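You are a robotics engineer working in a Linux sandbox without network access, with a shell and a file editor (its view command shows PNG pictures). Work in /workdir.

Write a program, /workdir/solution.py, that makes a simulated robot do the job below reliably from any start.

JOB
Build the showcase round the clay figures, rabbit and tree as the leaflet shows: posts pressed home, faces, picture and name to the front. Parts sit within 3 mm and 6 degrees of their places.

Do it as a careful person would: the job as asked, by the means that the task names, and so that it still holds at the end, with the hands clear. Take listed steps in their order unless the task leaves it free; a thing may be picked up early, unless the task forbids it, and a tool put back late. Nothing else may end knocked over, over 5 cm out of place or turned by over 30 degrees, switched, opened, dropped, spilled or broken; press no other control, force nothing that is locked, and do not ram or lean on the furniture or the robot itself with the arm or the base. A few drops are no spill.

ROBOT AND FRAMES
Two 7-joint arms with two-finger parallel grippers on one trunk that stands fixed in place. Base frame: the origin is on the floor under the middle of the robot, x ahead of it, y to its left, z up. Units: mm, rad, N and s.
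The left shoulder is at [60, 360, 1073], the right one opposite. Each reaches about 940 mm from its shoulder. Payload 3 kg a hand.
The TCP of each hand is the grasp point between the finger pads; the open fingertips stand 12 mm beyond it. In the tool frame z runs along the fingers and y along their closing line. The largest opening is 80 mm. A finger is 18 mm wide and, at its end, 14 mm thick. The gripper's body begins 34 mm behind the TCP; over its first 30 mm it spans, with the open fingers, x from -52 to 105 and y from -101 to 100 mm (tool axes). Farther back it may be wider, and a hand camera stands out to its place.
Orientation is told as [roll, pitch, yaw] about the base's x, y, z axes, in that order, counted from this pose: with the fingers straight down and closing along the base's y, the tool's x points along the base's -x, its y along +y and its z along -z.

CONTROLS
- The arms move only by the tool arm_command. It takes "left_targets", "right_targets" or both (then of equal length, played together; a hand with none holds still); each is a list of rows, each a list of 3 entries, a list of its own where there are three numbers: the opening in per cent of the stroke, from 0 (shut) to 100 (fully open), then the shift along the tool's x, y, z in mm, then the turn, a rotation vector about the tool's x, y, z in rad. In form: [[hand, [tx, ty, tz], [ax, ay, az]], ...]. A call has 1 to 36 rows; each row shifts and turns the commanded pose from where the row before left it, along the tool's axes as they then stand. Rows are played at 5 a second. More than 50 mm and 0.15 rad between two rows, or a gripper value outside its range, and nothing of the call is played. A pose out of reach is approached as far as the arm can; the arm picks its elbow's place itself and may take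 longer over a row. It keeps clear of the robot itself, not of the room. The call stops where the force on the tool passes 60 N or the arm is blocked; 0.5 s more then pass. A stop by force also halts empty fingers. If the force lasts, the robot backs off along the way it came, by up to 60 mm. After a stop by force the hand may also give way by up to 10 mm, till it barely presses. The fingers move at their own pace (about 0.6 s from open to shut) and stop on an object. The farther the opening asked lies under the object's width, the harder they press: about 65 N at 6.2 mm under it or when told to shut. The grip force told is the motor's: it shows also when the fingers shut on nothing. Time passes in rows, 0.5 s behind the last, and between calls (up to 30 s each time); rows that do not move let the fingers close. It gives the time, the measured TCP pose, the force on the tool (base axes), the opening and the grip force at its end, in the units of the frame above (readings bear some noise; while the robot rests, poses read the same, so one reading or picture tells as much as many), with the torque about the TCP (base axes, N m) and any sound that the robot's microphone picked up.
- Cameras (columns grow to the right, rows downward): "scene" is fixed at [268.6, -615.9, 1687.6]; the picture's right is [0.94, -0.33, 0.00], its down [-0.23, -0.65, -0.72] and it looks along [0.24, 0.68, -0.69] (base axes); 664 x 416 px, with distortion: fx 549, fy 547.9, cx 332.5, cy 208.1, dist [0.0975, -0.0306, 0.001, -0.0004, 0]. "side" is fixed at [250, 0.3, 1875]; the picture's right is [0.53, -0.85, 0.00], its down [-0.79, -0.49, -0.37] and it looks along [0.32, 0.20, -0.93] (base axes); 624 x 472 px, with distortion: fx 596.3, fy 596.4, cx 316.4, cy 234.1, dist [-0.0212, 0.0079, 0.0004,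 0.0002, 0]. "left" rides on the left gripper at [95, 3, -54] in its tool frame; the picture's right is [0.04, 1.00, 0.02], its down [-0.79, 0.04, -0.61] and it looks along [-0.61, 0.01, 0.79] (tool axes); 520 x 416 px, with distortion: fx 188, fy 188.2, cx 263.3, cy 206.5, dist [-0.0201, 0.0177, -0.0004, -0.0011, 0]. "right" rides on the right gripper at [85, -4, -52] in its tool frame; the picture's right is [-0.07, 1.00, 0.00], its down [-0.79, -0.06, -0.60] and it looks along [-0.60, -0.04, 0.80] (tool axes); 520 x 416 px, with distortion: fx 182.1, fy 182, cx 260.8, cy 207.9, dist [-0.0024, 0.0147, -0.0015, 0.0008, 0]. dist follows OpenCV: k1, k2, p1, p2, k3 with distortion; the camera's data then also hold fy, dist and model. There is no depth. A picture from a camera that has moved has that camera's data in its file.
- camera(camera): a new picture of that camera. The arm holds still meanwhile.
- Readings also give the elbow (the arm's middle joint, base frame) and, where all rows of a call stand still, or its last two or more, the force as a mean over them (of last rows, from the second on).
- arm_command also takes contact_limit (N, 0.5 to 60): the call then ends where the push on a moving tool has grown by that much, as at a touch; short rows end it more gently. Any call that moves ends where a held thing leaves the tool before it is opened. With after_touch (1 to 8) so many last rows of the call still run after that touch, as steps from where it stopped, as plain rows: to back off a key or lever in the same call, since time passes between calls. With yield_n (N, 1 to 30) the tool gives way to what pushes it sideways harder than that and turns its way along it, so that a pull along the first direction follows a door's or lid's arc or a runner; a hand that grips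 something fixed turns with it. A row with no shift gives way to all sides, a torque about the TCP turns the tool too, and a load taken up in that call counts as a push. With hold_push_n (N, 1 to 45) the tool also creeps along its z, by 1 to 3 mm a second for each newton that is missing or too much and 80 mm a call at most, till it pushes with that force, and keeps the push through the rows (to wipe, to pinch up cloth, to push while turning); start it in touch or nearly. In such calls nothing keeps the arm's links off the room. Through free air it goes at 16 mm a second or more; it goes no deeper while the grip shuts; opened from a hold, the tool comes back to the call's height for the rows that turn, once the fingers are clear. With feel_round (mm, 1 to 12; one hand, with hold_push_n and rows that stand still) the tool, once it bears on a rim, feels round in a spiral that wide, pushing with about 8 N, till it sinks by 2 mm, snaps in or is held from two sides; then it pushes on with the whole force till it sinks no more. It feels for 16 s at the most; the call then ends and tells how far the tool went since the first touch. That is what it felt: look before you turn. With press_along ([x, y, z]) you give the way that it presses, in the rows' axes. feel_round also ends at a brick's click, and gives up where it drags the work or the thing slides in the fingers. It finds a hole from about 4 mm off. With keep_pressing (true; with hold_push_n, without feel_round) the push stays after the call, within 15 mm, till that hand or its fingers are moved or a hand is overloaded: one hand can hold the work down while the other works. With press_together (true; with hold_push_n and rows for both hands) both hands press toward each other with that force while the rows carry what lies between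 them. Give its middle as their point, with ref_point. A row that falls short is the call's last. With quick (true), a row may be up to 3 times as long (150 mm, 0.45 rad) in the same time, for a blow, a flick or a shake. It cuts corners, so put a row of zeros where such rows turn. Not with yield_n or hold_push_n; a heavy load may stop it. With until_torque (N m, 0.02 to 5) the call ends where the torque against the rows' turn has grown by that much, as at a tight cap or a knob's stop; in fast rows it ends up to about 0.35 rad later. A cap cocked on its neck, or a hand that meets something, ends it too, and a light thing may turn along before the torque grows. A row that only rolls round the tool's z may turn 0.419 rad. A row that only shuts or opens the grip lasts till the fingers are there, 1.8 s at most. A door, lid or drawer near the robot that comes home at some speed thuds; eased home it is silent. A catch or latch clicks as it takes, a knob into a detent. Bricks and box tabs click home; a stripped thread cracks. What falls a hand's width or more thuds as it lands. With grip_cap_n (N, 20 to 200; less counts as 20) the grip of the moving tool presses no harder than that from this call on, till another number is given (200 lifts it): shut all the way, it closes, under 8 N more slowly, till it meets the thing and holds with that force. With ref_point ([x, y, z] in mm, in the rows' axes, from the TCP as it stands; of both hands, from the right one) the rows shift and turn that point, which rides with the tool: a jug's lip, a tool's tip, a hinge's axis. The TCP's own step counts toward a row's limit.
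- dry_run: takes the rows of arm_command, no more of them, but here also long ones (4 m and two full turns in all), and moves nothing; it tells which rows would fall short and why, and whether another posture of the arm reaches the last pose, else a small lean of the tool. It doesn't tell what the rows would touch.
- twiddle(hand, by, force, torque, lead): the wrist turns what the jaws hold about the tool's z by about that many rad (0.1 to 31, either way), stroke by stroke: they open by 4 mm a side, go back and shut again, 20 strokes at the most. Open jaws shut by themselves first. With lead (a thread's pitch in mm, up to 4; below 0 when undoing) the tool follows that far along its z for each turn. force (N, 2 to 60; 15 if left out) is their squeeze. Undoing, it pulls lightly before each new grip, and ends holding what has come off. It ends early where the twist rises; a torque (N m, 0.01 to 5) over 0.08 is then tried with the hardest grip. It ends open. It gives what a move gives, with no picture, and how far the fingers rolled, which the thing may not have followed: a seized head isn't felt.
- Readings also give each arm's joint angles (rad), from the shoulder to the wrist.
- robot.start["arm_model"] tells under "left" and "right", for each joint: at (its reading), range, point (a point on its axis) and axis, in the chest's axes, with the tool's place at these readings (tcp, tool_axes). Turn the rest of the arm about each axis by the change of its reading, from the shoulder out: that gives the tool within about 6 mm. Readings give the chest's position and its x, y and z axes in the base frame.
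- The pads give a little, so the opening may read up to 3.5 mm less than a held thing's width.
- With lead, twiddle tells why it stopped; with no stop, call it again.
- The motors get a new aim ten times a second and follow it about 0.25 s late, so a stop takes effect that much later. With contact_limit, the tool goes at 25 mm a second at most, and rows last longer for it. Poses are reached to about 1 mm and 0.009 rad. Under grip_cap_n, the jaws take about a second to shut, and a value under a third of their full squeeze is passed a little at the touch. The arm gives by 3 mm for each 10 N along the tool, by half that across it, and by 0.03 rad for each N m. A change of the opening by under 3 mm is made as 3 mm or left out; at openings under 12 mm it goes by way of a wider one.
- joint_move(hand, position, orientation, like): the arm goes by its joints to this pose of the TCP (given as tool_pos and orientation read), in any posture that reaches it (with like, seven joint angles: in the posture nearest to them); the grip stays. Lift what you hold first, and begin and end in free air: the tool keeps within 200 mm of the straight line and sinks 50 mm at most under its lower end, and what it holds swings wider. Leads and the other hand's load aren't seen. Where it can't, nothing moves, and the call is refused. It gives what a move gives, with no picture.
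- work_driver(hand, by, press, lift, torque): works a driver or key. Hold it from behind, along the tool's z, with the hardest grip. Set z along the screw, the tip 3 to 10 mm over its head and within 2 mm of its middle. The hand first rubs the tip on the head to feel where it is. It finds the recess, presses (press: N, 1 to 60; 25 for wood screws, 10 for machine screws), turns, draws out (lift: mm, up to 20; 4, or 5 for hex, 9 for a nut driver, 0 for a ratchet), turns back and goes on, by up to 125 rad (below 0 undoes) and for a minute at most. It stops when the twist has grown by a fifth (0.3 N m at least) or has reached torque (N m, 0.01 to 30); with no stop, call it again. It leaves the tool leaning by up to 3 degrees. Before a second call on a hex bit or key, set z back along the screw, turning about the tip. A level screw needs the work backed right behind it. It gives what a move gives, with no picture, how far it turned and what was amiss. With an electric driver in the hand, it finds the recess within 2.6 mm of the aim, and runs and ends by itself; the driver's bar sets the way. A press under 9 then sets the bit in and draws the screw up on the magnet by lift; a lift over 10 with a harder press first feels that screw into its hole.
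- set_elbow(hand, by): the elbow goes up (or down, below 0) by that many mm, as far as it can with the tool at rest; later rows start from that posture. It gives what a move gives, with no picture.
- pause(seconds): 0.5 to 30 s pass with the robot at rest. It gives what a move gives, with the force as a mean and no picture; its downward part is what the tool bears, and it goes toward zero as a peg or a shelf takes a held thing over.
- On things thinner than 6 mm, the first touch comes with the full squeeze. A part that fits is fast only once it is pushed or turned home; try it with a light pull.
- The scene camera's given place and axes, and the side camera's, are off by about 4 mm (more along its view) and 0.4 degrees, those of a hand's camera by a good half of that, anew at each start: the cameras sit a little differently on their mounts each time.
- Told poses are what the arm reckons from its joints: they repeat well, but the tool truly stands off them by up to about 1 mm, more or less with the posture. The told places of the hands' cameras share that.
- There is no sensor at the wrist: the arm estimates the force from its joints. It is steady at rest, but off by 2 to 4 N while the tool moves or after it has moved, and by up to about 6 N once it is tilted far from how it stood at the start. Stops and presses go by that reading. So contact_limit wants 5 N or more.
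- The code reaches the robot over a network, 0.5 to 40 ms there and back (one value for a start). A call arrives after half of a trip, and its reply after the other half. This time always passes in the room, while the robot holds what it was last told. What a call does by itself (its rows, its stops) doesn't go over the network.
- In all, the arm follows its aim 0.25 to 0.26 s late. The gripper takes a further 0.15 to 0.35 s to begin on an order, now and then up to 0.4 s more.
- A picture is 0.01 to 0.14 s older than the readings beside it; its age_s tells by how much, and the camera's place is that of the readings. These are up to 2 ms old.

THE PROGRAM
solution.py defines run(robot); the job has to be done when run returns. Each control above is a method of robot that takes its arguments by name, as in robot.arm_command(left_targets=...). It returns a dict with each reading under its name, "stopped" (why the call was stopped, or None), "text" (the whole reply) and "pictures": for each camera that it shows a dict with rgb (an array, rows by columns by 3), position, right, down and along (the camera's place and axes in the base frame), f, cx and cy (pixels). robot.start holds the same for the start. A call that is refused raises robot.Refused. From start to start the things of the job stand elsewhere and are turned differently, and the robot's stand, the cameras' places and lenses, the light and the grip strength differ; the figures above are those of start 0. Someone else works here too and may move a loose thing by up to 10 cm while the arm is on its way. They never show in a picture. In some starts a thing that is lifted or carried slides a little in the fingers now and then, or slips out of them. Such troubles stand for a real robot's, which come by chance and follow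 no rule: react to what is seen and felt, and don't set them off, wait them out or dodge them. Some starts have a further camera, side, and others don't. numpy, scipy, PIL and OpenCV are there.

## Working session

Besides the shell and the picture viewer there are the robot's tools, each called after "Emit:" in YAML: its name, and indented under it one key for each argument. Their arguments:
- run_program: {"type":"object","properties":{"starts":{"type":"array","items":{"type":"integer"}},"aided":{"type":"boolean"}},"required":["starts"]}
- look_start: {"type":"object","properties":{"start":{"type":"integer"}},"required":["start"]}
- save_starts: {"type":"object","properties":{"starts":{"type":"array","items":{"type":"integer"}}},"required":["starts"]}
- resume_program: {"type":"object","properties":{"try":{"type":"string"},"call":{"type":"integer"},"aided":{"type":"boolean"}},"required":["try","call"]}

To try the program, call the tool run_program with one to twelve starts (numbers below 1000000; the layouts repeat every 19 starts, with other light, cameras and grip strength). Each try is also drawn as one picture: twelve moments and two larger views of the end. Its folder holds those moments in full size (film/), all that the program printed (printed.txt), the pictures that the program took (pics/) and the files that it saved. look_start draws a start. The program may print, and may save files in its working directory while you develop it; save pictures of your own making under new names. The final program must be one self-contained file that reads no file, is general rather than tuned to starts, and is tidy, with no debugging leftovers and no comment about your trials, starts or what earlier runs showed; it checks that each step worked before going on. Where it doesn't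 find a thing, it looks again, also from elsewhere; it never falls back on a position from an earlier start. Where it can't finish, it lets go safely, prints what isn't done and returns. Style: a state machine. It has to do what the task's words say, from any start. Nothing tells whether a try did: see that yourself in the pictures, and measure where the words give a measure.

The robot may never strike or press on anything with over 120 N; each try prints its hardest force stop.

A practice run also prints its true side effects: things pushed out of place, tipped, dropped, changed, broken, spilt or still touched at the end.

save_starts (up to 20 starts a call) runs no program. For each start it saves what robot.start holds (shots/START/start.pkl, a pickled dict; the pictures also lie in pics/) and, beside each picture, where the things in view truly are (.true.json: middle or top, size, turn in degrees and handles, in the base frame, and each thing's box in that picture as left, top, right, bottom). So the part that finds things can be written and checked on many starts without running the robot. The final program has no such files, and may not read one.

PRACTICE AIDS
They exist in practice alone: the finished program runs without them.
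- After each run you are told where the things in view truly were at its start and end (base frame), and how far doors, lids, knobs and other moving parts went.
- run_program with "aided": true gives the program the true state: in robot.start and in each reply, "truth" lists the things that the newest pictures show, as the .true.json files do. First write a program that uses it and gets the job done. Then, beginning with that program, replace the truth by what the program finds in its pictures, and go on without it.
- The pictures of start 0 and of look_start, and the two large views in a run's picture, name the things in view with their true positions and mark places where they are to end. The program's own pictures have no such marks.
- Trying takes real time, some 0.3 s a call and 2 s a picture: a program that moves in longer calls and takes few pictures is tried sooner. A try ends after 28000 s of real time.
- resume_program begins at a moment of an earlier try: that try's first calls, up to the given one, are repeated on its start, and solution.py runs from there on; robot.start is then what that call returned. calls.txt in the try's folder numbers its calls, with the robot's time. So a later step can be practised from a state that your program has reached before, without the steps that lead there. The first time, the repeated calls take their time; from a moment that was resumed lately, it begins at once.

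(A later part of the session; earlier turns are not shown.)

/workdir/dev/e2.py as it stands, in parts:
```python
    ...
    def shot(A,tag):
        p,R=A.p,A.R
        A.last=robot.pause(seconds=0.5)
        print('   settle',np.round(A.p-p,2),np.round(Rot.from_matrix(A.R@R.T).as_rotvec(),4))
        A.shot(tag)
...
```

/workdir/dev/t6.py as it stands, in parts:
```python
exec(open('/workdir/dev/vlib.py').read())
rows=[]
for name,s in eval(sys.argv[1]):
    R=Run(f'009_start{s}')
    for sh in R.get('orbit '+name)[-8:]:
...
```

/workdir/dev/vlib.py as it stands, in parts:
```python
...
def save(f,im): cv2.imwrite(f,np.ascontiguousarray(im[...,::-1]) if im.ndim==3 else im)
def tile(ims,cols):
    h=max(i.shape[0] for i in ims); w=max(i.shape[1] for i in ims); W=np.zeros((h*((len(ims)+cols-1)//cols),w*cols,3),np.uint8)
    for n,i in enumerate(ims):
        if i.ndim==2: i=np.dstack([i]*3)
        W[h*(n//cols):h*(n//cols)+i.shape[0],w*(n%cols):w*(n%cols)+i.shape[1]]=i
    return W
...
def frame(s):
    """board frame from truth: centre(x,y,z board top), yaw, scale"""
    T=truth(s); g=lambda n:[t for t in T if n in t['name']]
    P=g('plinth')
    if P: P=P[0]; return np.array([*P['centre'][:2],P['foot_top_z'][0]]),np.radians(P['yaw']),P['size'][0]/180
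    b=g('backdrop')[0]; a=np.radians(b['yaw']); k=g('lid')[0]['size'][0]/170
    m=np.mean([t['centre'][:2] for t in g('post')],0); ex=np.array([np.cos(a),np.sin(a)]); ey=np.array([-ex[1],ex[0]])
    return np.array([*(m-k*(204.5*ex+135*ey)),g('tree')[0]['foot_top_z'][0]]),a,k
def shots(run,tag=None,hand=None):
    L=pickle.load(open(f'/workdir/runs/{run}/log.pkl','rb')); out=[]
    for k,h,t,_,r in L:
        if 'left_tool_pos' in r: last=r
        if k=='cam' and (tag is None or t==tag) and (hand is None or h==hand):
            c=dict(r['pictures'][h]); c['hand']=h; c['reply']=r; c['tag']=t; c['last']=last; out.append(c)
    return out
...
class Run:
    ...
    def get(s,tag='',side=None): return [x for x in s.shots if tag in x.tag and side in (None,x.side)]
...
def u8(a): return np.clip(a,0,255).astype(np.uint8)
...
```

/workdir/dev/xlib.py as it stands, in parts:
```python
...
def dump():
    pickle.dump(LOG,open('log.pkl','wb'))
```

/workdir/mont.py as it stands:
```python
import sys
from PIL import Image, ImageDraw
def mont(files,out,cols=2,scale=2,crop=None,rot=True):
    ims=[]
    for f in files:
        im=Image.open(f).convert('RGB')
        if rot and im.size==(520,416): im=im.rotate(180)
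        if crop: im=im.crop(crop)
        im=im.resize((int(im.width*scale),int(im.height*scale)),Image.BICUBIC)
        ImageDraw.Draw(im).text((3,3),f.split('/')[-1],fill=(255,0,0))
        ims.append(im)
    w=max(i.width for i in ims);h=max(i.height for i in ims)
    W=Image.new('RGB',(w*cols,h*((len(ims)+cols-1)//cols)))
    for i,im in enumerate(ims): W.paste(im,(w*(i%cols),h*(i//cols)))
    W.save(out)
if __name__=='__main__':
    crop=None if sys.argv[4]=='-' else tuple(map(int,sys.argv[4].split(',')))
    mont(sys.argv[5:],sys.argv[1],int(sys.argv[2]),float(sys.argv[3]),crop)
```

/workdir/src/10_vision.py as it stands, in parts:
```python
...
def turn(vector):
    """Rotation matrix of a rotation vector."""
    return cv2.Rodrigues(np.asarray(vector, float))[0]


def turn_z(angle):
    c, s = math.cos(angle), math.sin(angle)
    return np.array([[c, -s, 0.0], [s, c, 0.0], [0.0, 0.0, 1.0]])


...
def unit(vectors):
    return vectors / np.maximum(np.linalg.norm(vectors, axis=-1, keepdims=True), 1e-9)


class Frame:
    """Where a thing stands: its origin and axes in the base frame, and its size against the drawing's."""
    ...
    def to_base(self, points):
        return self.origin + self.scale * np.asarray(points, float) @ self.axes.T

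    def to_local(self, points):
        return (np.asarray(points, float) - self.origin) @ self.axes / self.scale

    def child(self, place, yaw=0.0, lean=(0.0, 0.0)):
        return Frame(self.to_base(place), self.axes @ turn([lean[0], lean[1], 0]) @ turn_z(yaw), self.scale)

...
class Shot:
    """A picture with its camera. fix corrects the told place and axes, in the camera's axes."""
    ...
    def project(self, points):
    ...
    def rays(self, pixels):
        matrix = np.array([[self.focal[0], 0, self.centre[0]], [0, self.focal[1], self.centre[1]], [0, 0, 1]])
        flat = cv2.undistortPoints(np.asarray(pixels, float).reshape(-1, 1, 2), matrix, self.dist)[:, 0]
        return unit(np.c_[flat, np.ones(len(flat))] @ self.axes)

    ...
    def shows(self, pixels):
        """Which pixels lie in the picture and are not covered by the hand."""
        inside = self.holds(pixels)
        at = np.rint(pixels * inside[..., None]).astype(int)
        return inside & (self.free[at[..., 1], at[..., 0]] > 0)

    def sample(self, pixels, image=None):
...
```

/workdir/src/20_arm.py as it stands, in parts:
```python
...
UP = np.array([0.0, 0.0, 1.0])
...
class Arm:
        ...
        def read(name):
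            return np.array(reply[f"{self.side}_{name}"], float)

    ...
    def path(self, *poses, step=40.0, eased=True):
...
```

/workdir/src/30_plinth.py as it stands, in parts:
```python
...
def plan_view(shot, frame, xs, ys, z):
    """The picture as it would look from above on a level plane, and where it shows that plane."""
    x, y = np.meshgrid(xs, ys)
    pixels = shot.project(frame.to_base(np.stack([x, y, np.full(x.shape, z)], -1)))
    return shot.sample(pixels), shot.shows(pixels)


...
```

View /workdir/v/a.png

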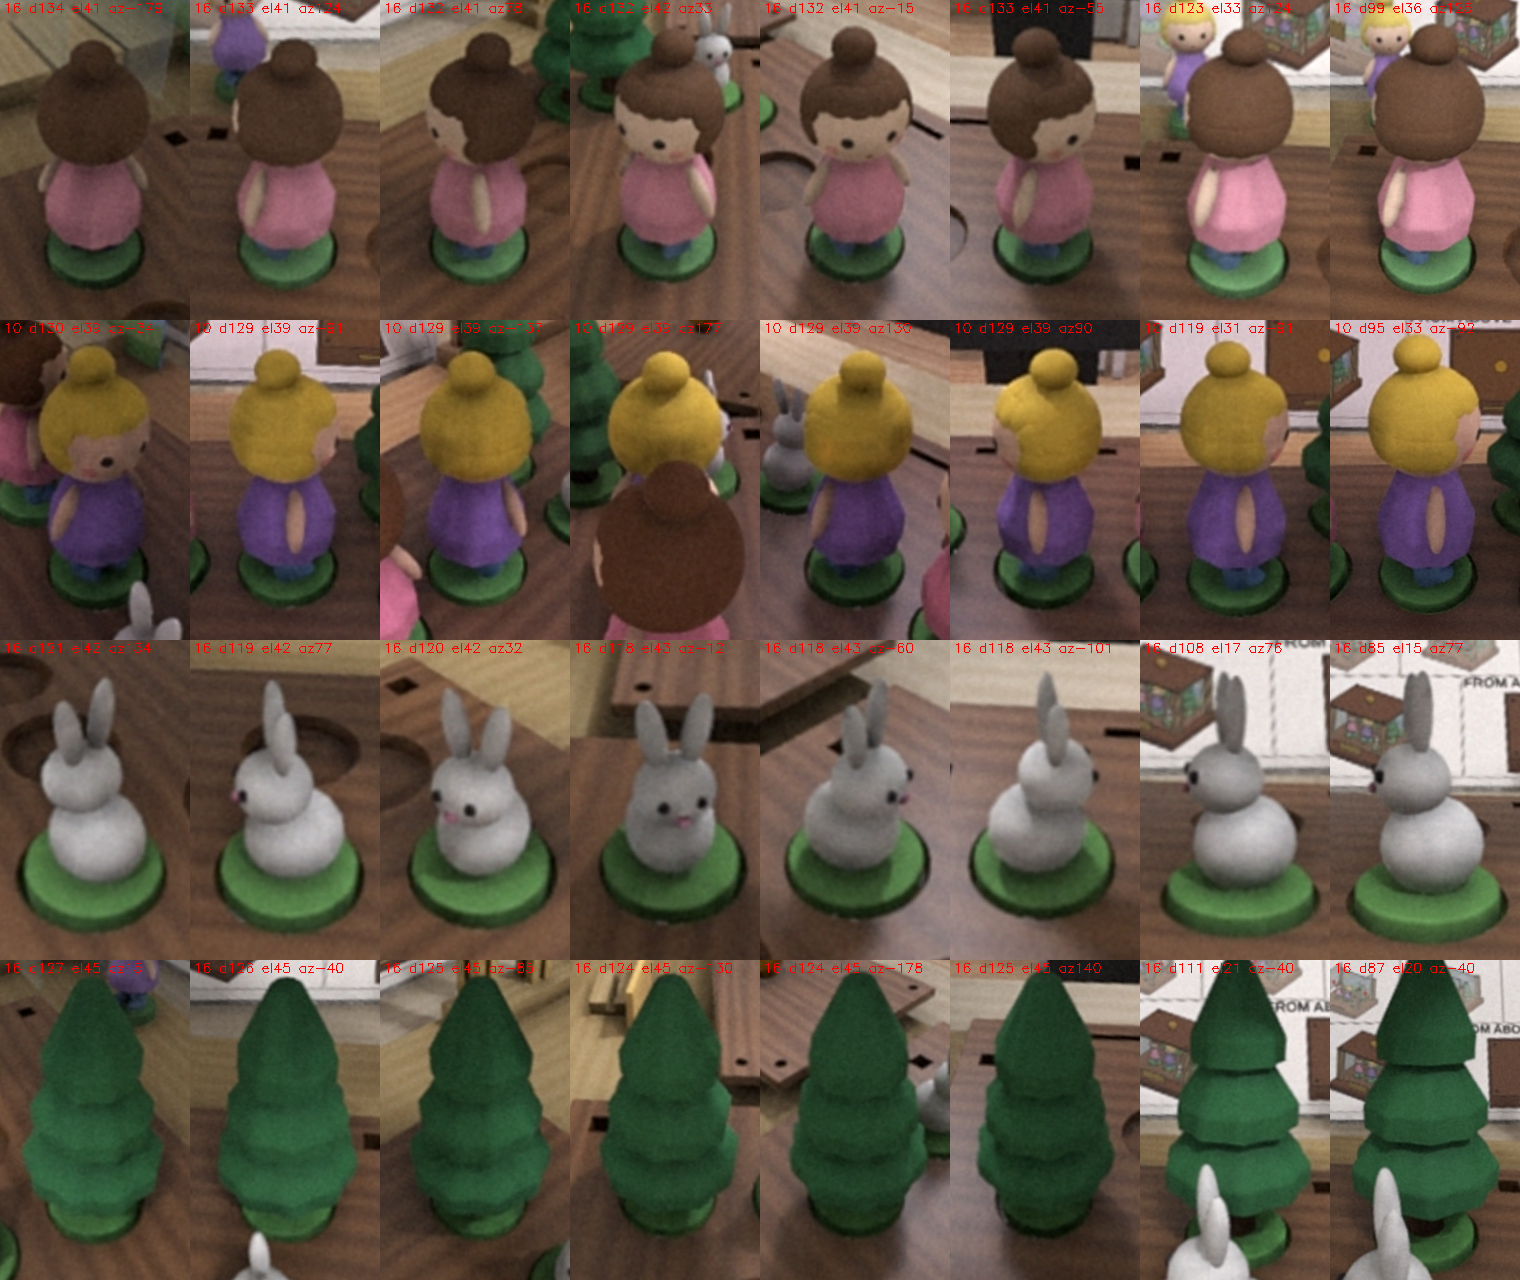

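```bash
cd /workdir && cat > dev/fm.py <<'EOF'
exec(open('/workdir/dev/vlib.py').read())
from scipy import ndimage as ndi
M={'rabbit':[['green',0,0,3,15,15,500,0,0,8],['white',0,0,17,9.5,10.5,9.5,0,0,99],['white',0,-4,29.5,7.6,7.4,7,0,0,99],['white',4,-3,42,2.6,2.6,8.5,.15,0,99],['dark',3.5,-10.5,30.5,1.2,1,1.5,0,0,99],['pink',0,-11.5,28,1.3,1,1,0,0,99]],
'tree':[['green',0,0,3,15,15,500,0,0,8],['brown',0,0,14,5,5,500,0,8,22],['leaf',0,0,22,20,20,24,0,19,41],['leaf',0,0,43,16,16,22,0,40,60],['leaf',0,0,59,11,11,26,0,58,85]],
'doll':[['green',0,0,3,15,15,500,0,0,8],['blue',4.5,-1,12,4,5,10,0,8,20],['dress',0,0,22,13.5,13.5,33,0,19,50],['skin',12,-2.5,37,2.7,2.7,10.5,-.3,0,99],
['skin',0,0,59,13,13,12,0,0,99],['hair',0,1.5,60,14,13,12.5,0,0,99],['hair',0,-5,66,10,7,5,0,0,99],['hair',0,2,75,5.2,5.2,5,0,0,99],['dark',5,-11.5,59,1.4,1,1.7,0,0,99]]}
def hit1(p,origin,rays):
    best=np.full(len(rays),np.inf,np.float32)
    for s in ((1,-1) if p[1] else (1,)):
        form=(turn([0,s*p[7],0])/np.array(p[4:7])); o=(origin-[s*p[1],p[2],p[3]])@form; d=rays@form
        a=np.einsum('ij,ij->i',d,d); b=d@o; disc=b*b-a*(o@o-1); i=np.nonzero(disc>0)[0]; r=np.sqrt(disc[i]); t0=(p[8]-origin[2])/rays[i,2]; t1=(p[9]-origin[2])/rays[i,2]
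        near=np.maximum((-b[i]-r)/a[i],np.minimum(t0,t1)); far=np.minimum((r-b[i])/a[i],np.maximum(t0,t1)); ok=near<far
        best[i[ok]]=np.minimum(best[i[ok]],near[ok])
    return best
kind=sys.argv[1]; m=M[kind]
import os
if os.path.exists(f'dev/m_{kind}.pkl') and len(sys.argv)>3: m=pickle.load(open(f'dev/m_{kind}.pkl','rb'))
mats=['bg']+sorted({p[0] for p in m}); H={'rabbit':50,'tree':85,'doll':80}[kind]; res={'rabbit':.33,'tree':.7,'doll':.45}[kind]; W=int((40 if kind!='tree' else 52)/res); HH=int((H+14)/res)
class V: pass
G=[]
for s in (9,16,10):
    R=Run(f'009_start{s}')
    for name in (('pink','purple') if kind=='doll' else (kind,)):
        g=V(); g.v=[]; G.append(g); g.x=np.zeros(4)
        for n,sh in enumerate(R.get('orbit '+name)):
            if name=='purple' and n in(3,): continue
            t=[t for t in sh.truth if name+' clay' in t['name'] or 'clay '+name in t['name']][0]; B=sh.board
            g.F=Frame([*t['centre'][:2],B.to_base([0,0,17])[2]],turn_z(np.radians(t['yaw'])),B.scale)
            c=g.F.to_base([0,0,H*.52]); d=unit(c-sh.place); u=unit(np.cross(d,UP)); w=np.cross(d,u)
            X,Y=np.meshgrid((np.arange(W)-W/2)*res,(np.arange(HH)-HH/2)*res); P=c+B.scale*(X[...,None]*u+Y[...,None]*w)
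            v=V(); v.im=sh.sample(sh.project(P)); v.P=P.reshape(-1,3); v.o=sh.place; g.v.append(v)
def setup(g):
    F=g.F.child(g.x[:3],g.x[3])
    for v in g.v:
        v.lo=F.to_local(v.o); v.r=unit(F.to_local(v.P)-v.lo); v.D=np.array([hit1(p,v.lo,v.r) for p in m])
ids=np.array([mats.index(p[0]) for p in m])
def lab(D): return np.where(np.isfinite(D.min(0)),ids[D.argmin(0)],0)
def feat(im):
    l=np.log(np.maximum(im,0)+12); mm=l.mean(2,keepdims=True); return np.dstack([(l-mm)*2.5,np.sqrt(np.maximum(im,0).mean(2))/5])
def colours(v):
    L=lab(v.D).reshape(HH,W); f=feat(v.im); v.C=[]
    for i,n in enumerate(mats):
        k=(L==i).astype(float); k=k*(ndi.distance_transform_edt(k).clip(0,3)**2)
        if k.sum()==0: v.C.append(np.full(HH*W,1.)); continue
        num=sum(w*ndi.gaussian_filter(f*k[...,None],(s,s,0)) for s,w in((2.5,1),(8,.02)))+1e-6*(f*k[...,None]).sum((0,1))/k.sum(); den=sum(w*ndi.gaussian_filter(k,s) for s,w in((2.5,1),(8,.02)))+1e-6
        v.C.append(np.minimum(np.sqrt(((f-num/den[...,None])**2).sum(2)),1).ravel())
    v.C=np.array(v.C)
ar=np.arange(HH*W)
def cost(v): return v.C[lab(v.D),ar].sum()
for g in G: setup(g)
VS=[v for g in G for v in g.v]
for it in range(int(sys.argv[2])):
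    st=[1,.6,.4,.3,.2,.2,.15,.1][min(it,7)]
    for v in VS: colours(v)
    for g in G:
        c0=sum(map(cost,g.v))
        for j in range(2):
            for sg in (1,-1):
                g.x[j]+=sg*st*.5; setup(g); c=sum(map(cost,g.v))
                if c<c0: c0=c; break
                g.x[j]-=sg*st*.5
        setup(g)
    for i,p in enumerate(m):
        for v in VS:
            D=v.D.copy(); D[i]=np.inf; v.od=D.min(0); v.gain=v.C[ids[i]]-v.C[lab(D),ar]
            v.sel=np.nonzero(ndi.binary_dilation(np.isfinite(v.D[i]).reshape(HH,W),iterations=8).ravel())[0]; v.rs=v.r[v.sel]
        f=lambda p: sum(v.gain[v.sel][hit1(p,v.lo,v.rs)<v.od[v.sel]].sum() for v in VS)
        c0=f(p); rnd=p[0] in('green','leaf','brown','dress')
        moves=[{9:1}] if p[0]=='green' else [{4:1,5:1}] if p[0]=='brown' else [{3:2},{4:1,5:1},{6:2},{8:1},{9:1},{3:-8,6:9,4:.7,5:.7}] if rnd else [{2:1},{3:1},{4:1},{5:1},{6:1},{3:1,6:-1},{3:1,6:1},{2:1,5:1},{2:1,5:-1}]+([{1:1},{7:.08}] if p[1] else [])
        for mv in moves:
            for sg in (1,-1):
                q=list(p)
                for j,a in mv.items(): q[j]+=sg*a*st*(.5 if p[4]<2 else 1)
                if min(q[4:7])<.8: continue
                c=f(q)
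                if c<c0: c0=c; p[:]=q; break
        for v in VS: v.D[i]=hit1(p,v.lo,v.r)
    print(it,sum(map(cost,VS))/len(VS),flush=True)
pickle.dump(m,open(f'dev/m_{kind}.pkl','wb'))
for p in m: print(p[0],np.round(p[1:],2).tolist())
print([g.x.round(1) for g in G])
ims=[]
for v in (G[2 if kind=='doll' else 1].v):
    L=lab(v.D).reshape(HH,W); z=190/W; im=cv2.resize(u8(v.im),None,fx=z,fy=z,interpolation=cv2.INTER_CUBIC); L=cv2.resize(L.astype(np.uint8),im.shape[1::-1],interpolation=cv2.INTER_NEAREST_EXACT)
    e=(L!=np.roll(L,1,0))|(L!=np.roll(L,1,1)); im[e]=im[e]*.5+np.array([0,127,127]); ims.append(im)
save(f'v/{kind}.png',tile(ims,8))
EOF
export OMP_NUM_THREADS=1; (time python dev/fm.py doll 8 > /tmp/d.txt) & python dev/fm.py rabbit 8; python dev/fm.py tree 8; wait; cat /tmp/d.txt; python mont.py v/a.png 1 1 - v/doll.png v/rabbit.png v/tree.png
```

```text
0 1926.9550788730764
1 1894.3435039039648
2 1875.1836332787962
3 1869.3477609772017
4 1862.5444756203922
5 1860.034026343809
6 1860.304282659491
7 1859.1049747938214
green [0.0, 0.0, 3.0, 15.0, 15.0, 500.0, 0.0, 0.0, 7.7]
white [0.0, 0.3, 16.7, 9.5, 10.5, 10.1, 0.0, 0.0, 99.0]
white [0.0, -3.6, 30.2, 8.0, 7.5, 7.2, 0.0, 0.0, 99.0]
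white [4.0, -2.7, 42.1, 2.6, 2.2, 7.9, 0.17, 0.0, 99.0]
dark [3.5, -10.4, 31.55, 0.9, 0.8, 1.2, 0.05, 0.0, 99.0]
pink [0.0, -10.92, 28.75, 1.4, 1.5, 0.95, 0.0, 0.0, 99.0]
[array([0.1, 0.7, 0. , 0. ]), array([1.1, 1.2, 0. , 0. ]), array([0.3, 0.7, 0. , 0. ])]
0 1316.5473025863157
1 1307.4615830921932
2 1300.6331354297904
3 1295.8942874873503
4 1290.936129681925
5 1288.7324397449709
6 1287.572394830105
7 1286.2148277244507
green [0.0, 0.0, 3.0, 15.0, 15.0, 500.0, 0.0, 0.0, 7.4]
brown [0.0, 0.0, 14.0, 5.35, 5.35, 500.0, 0.0, 8.0, 22.0]
leaf [0.0, 0.0, 29.3, 19.79, 19.79, 17.4, 0.0, 20.95, 41.0]
leaf [0.0, 0.0, 43.4, 16.4, 16.4, 17.6, 0.0, 42.7, 60.0]
leaf [0.0, 0.0, 42.7, 13.36, 13.36, 41.35, 0.0, 60.1, 85.0]
[array([-0.3, -0.5,  0. ,  0. ]), array([-0.5, -1. ,  0. ,  0. ]), array([-0.1,  0.2,  0. ,  0. ])]
0 1931.0498390957741
1 1893.2503314225814
2 1879.7855477108922
3 1869.7345198165322
4 1855.6945977094576
5 1850.0815658646989
6 1846.9958464849074
7 1844.3860058274845
green [0.0, 0.0, 3.0, 15.0, 15.0, 500.0, 0.0, 0.0, 8.4]
blue [4.7, -1.7, 11.75, 4.2, 6.3, 12.2, -0.05, 8.0, 20.0]
dress [0.0, 0.0, 21.1, 14.11, 14.11, 28.65, 0.0, 21.65, 50.0]
skin [11.8, -2.1, 37.15, 2.1, 2.7, 8.7, -0.49, 0.0, 99.0]
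skin [0.0, -0.3, 57.8, 13.2, 13.7, 12.7, 0.0, 0.0, 99.0]
hair [0.0, 1.3, 59.4, 14.1, 12.9, 12.8, 0.0, 0.0, 99.0]
hair [0.0, -3.85, 65.4, 10.45, 8.15, 5.6, 0.0, 0.0, 99.0]
hair [0.0, 2.0, 74.9, 5.4, 5.4, 4.5, 0.0, 0.0, 99.0]
dark [5.0, -11.35, 58.4, 2.05, 2.0, 1.75, 0.09, 0.0, 99.0]
[array([ 0.4, -0.6,  0. ,  0. ]), array([0., 0., 0., 0.]), array([0.5, 1. , 0. , 0. ]), array([ 0.5, -1.4,  0. ,  0. ]), array([0.5, 0. , 0. , 0. ]), array([-0.2, -0.2,  0. ,  0. ])]
real	0m29.134s
user	0m28.333s
sys	0m0.596s
```

View /workdir/v/a.png

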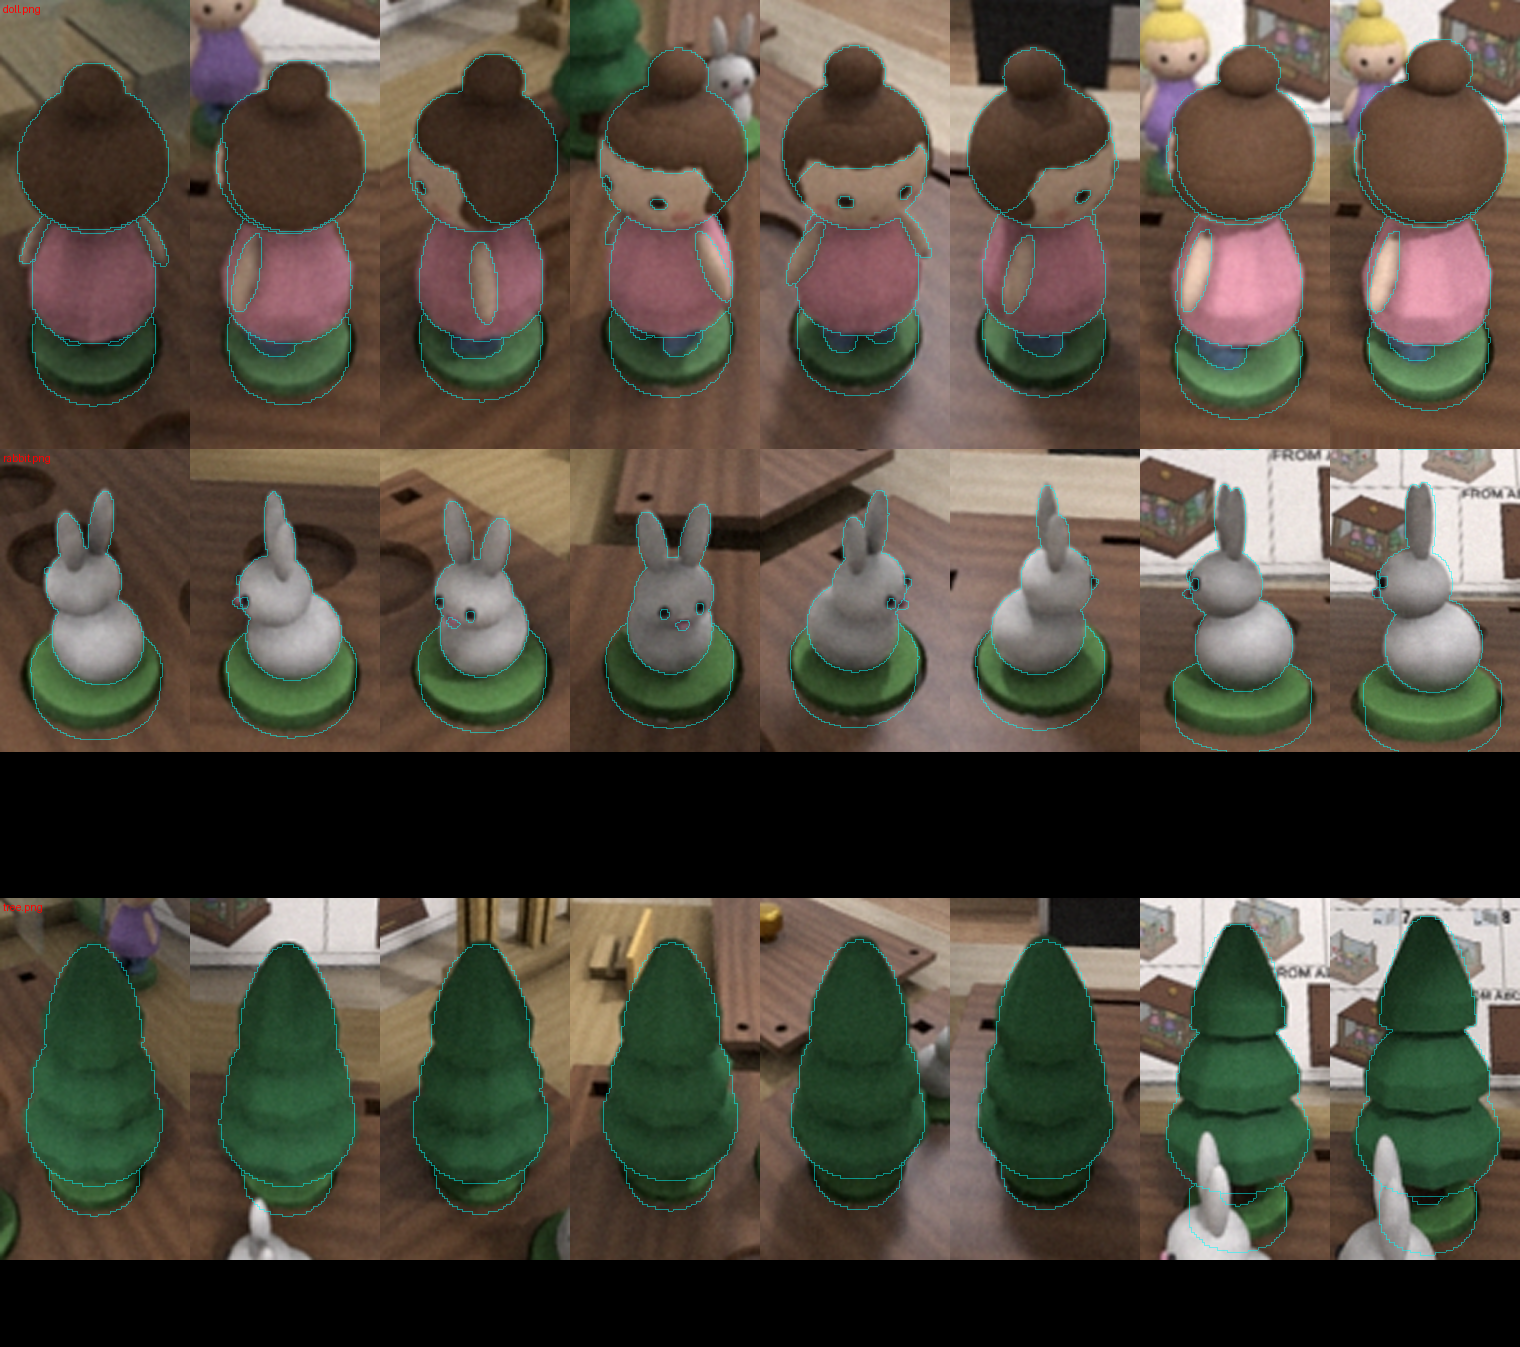

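```bash
cd /workdir && export OMP_NUM_THREADS=1 && python - <<'EOF'
import pickle
m=pickle.load(open('dev/m_doll.pkl','rb'))
if len(m)==9:
    m+=[['hair',0,4,55.5,12.5,10,9.5,0,0,99],['hair',11,-4,56,2.5,3.5,7,0.1,0,99]]
    pickle.dump(m,open('dev/m_doll.pkl','wb'))
EOF
python dev/fm.py doll 9 again | tail -13
cat > src/60_figures.py <<'EOF'


# ---------------------------------------------------------------- seeing the clay figures

# A figure is drawn, facing -y, as lumps of clay. A lump is an ellipsoid: colour, middle, radii, roll about y,
# and the heights between which it is cut off. A lump off the middle has a mirror twin.


def lump(colour, middle, radii, roll=0.0, low=0.0, high=99.0):
    return [(colour, np.multiply(middle, (s, 1, 1)), turn([0, s * roll, 0]) / radii, low, high)
            for s in ((1, -1) if middle[0] else (1,))]


FOOT = lump("grass", (0, 0, 4), (15, 15, 500), high=8)


def doll(dress, hair):
    return (FOOT + lump("blue", (4.7, -1.7, 11.7), (4.2, 6.3, 12.2), high=20)
            + lump(dress, (0, 0, 21.1), (14.1, 14.1, 28.6), low=21.6)
            + lump("skin", (11.8, -2.1, 37.1), (2.1, 2.7, 8.7), -0.49)
            + lump("skin", (0, -0.3, 57.8), (13.2, 13.7, 12.7))
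            + lump(hair, (0, 1.3, 59.4), (14.1, 12.9, 12.8))
            + lump(hair, (0, -3.8, 65.4), (10.4, 8.1, 5.6))
            + lump(hair, (0, 2, 74.9), (5.4, 5.4, 4.5))
            + lump("black", (5, -11.3, 58.4), (2, 2, 1.8)))


LUMPS = {
    "pink figure": doll("pink", "brown"),
    "purple figure": doll("purple", "yellow"),
    "rabbit": (FOOT + lump("white", (0, 0.3, 16.7), (9.5, 10.5, 10.1)) + lump("white", (0, -3.6, 30.2), (8, 7.5, 7.2))
               + lump("white", (4, -2.7, 42.1), (2.6, 2.2, 7.9), 0.17) + lump("black", (3.5, -10.2, 31.5), (1.1, 1, 1.3))
               + lump("pink", (0, -10.9, 28.7), (1.4, 1.4, 1))),
    "tree": (FOOT + lump("brown", (0, 0, 14), (5.3, 5.3, 500), high=22)
             + lump("fir", (0, 0, 29.3), (19.8, 19.8, 17.4), low=21, high=42)
             + lump("fir", (0, 0, 43.4), (16.4, 16.4, 17.6), low=42, high=60)
             + lump("fir", (0, 0, 42.7), (13.4, 13.4, 41.4), low=60))}


def cast(lumps, origin, rays):
    """How far along each ray it first meets the figure, and which lump that is (-1 for none)."""
    depth, which = np.full(len(rays), np.inf), np.full(len(rays), -1)
    for index, (_, middle, form, low, high) in enumerate(lumps):
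        start, ways = (origin - middle) @ form, rays @ form
        a, b = np.einsum("ij,ij->i", ways, ways), ways @ start
        square = b * b - a * (start @ start - 1)
        met = np.nonzero(square > 0)[0]
        root = np.sqrt(square[met])
        cuts = np.array([[low - origin[2]], [high - origin[2]]]) / (rays[met, 2] + 1e-12)
        near = np.maximum((-b[met] - root) / a[met], cuts.min(0))
        first = near < np.minimum(np.minimum((root - b[met]) / a[met], cuts.max(0)), depth[met])
        depth[met[first]], which[met[first]] = near[first], index
    return depth, which


def render(name, frame, shot, cell):
    """The figure as the shot's camera would see it, on a grid: points on it, their distances and their lumps."""
    height = 50 if name == "rabbit" else 84
    eye, middle = frame.to_local(shot.place), np.array([0, 0, height / 2])
    ahead = unit(middle - eye)
    right = unit(np.cross(ahead, UP))
    across, down = np.meshgrid(np.arange(-23, 23, cell), np.arange(-height / 2 - 9, height / 2 + 9, cell))
    rays = unit(middle - eye + np.outer(across, right) + np.outer(down, np.cross(ahead, right)))
    depth, which = cast(LUMPS[name], eye, rays)
    points = eye + rays * np.where(which < 0, np.linalg.norm(middle - eye), depth)[:, None]
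    return points.reshape(across.shape + (3,)), depth.reshape(across.shape), which.reshape(across.shape)
EOF
cat > dev/t10.py <<'EOF'
exec(open('/workdir/dev/vlib.py').read())
import os
KEY={'pink figure':'pink clay','purple figure':'purple clay','rabbit':'clay rabbit','tree':'clay tree'}
D=[]
def add(sh,B,T,tag):
    v,ok=plan_view(sh,B,np.arange(-280,290,8),np.arange(-90,150,8),0)
    if ok.mean()<.2: return
    ref=np.median(v[ok],0); v,ok=plan_view(sh,B,np.arange(-80,80,8),np.arange(-70,70,8),22); pl=np.median(v[ok],0) if ok.any() else ref*np.nan
    d=dict(board=ref,plinth=pl,tag=tag,palm=np.median(sh.rgb[sh.free==0],0) if (sh.free==0).any() else ref*np.nan,mean=sh.rgb.mean((0,1)))
    for name,key in KEY.items():
        t=[t for t in T if key in t['name']]
        if not t or t[0]['tilt']>2: continue
        t=t[0]; F=Frame([*t['centre'][:2],t['foot_top_z'][0]],turn_z(np.radians(t['yaw'])),B.scale)
        P,_,W=render(name,F,sh,1.); px=sh.project(F.to_base(P)); ok=sh.shows(px)
        if ok[W>=0].mean()<.99: continue
        res=np.linalg.norm(F.origin-sh.place)/sh.focal[0]
        C=np.array([l[0] for l in LUMPS[name]]+['bg'])[W]; im=sh.sample(px)
        for c in set(C.ravel())-{'bg'}:
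            m=cv2.distanceTransform((C==c).astype(np.uint8),2,3)>max(1.2,1.8*res)
            if m.sum()>6: d[c]=np.median(im[m],0)
    D.append(d)
for r in sorted(glob.glob('runs/00[59]_*')):
    R=Run(r.split('/')[1])
    for sh in R.shots[12::(4 if '009' in r else 2)]:
        if sh.board: add(sh,sh.board,sh.truth,r)
for s in sorted(map(int,os.listdir('shots'))):
    st=pickle.load(open(f'shots/{s}/start.pkl','rb')); c,a,k=frame(s); B=Frame(c,turn_z(a),k)
    for n,p in st['pictures'].items():
        add(Shot(p),B,[t for t in json.load(open(f'shots/{s}/pics/000_{n}.true.json'))['things'] if 'box' in t],(s,n))
pickle.dump(D,open('dev/col.pkl','wb'))
def f(c): l=np.log(np.maximum(c,0)+10); return np.stack([l[...,0]-l[...,1],l[...,2]-(l[...,0]+l[...,1])/2,l.mean(-1)],-1)
for c in ('grass','fir','pink','purple','brown','yellow','white','skin','blue','board','plinth'):
    E=[d for d in D if c in d]; o='%7s %3d'%(c,len(E))
    for ref in (None,'board','mean'):
        X=np.array([f(d[c])-(f(d[ref]) if ref else 0) for d in E]); m=np.nanmedian(X,0); o+=f' | {m} {1.48*np.nanmedian(abs(X-m),0)}'
    print(o)
EOF
python dev/t10.py
```

```text
8 1828.1646139201573
green [0.0, 0.0, 3.0, 15.0, 15.0, 500.0, 0.0, 0.0, 8.4]
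blue [4.7, -1.7, 12.75, 4.2, 6.3, 13.0, -0.05, 8.0, 20.0]
dress [0.0, 0.0, 22.3, 14.14, 14.14, 26.15, 0.0, 21.75, 50.0]
skin [11.8, -2.0, 37.15, 2.1, 2.7, 8.7, -0.5, 0.0, 99.0]
skin [0.0, -0.3, 57.8, 13.3, 13.7, 12.7, 0.0, 0.0, 99.0]
hair [0.0, 1.3, 59.4, 14.1, 12.9, 12.8, 0.0, 0.0, 99.0]
hair [0.0, -3.3, 65.4, 10.8, 8.7, 5.7, 0.0, 0.0, 99.0]
hair [0.0, 2.0, 74.9, 5.4, 5.4, 4.5, 0.0, 0.0, 99.0]
dark [5.0, -11.25, 58.4, 2.05, 2.1, 1.75, 0.04, 0.0, 99.0]
hair [0.0, 1.7, 56.1, 11.35, 11.3, 9.5, 0.0, 0.0, 99.0]
hair [11.15, -1.1, 56.85, 3.2, 5.5, 5.45, 0.12, 0.0, 99.0]
[array([ 0.3, -0.6,  0. ,  0. ]), array([0., 0., 0., 0.]), array([0.5, 1. , 0. , 0. ]), array([ 0.4, -1.4,  0. ,  0. ]), array([0.5, 0. , 0. , 0. ]), array([-0. , -0.2,  0. ,  0. ])]
  grass 319 | [-0.28 -0.32  4.29] [0.11 0.1  0.25] | [-0.47  0.02 -0.26] [0.1  0.08 0.23] | [-0.35 -0.17 -0.57] [0.1  0.08 0.22]
    fir 264 | [-0.46 -0.17  4.23] [0.09 0.07 0.18] | [-0.66  0.18 -0.3 ] [0.08 0.07 0.18] | [-0.53 -0.03 -0.63] [0.09 0.07 0.16]
   pink 246 | [ 0.4  -0.09  4.73] [0.09 0.09 0.27] | [0.22 0.25 0.22] [0.09 0.07 0.24] | [ 0.34  0.04 -0.12] [0.08 0.08 0.22]
 purple 239 | [0.19 0.25 4.65] [0.08 0.12 0.22] | [0.   0.6  0.15] [0.07 0.12 0.21] | [ 0.13  0.4  -0.18] [0.05 0.11 0.19]
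  brown 267 | [ 0.32 -0.37  4.2 ] [0.08 0.1  0.2 ] | [ 0.14 -0.03 -0.33] [0.07 0.09 0.18] | [ 0.26 -0.23 -0.66] [0.06 0.09 0.15]
 yellow 255 | [ 0.14 -0.69  4.86] [0.06 0.15 0.16] | [-0.05 -0.34  0.33] [0.05 0.14 0.17] | [ 0.08 -0.55  0.01] [0.05 0.13 0.15]
  white 283 | [ 0.02 -0.05  5.03] [0.05 0.06 0.22] | [-0.17  0.31  0.5 ] [0.05 0.06 0.22] | [-0.05  0.1   0.2 ] [0.03 0.05 0.2 ]
   skin  75 | [ 0.18 -0.26  4.83] [0.06 0.08 0.26] | [0.   0.09 0.28] [0.06 0.08 0.27] | [ 0.11 -0.08  0.01] [0.06 0.07 0.2 ]
   blue  18 | [-0.24  0.13  4.18] [0.1  0.19 0.33] | [-0.44  0.54 -0.39] [0.11 0.14 0.33] | [-0.34  0.4  -0.65] [0.07 0.13 0.17]
  board 340 | [ 0.2  -0.35  4.53] [0.06 0.07 0.14] | [0. 0. 0.] [0. 0. 0.] | [ 0.13 -0.21 -0.31] [0.04 0.07 0.12]
 plinth 340 | [ 0.28 -0.35  4.43] [0.06 0.09 0.15] | [ 0.08 -0.01 -0.1 ] [0.04 0.04 0.09] | [ 0.21 -0.21 -0.42] [0.05 0.08 0.12]
```

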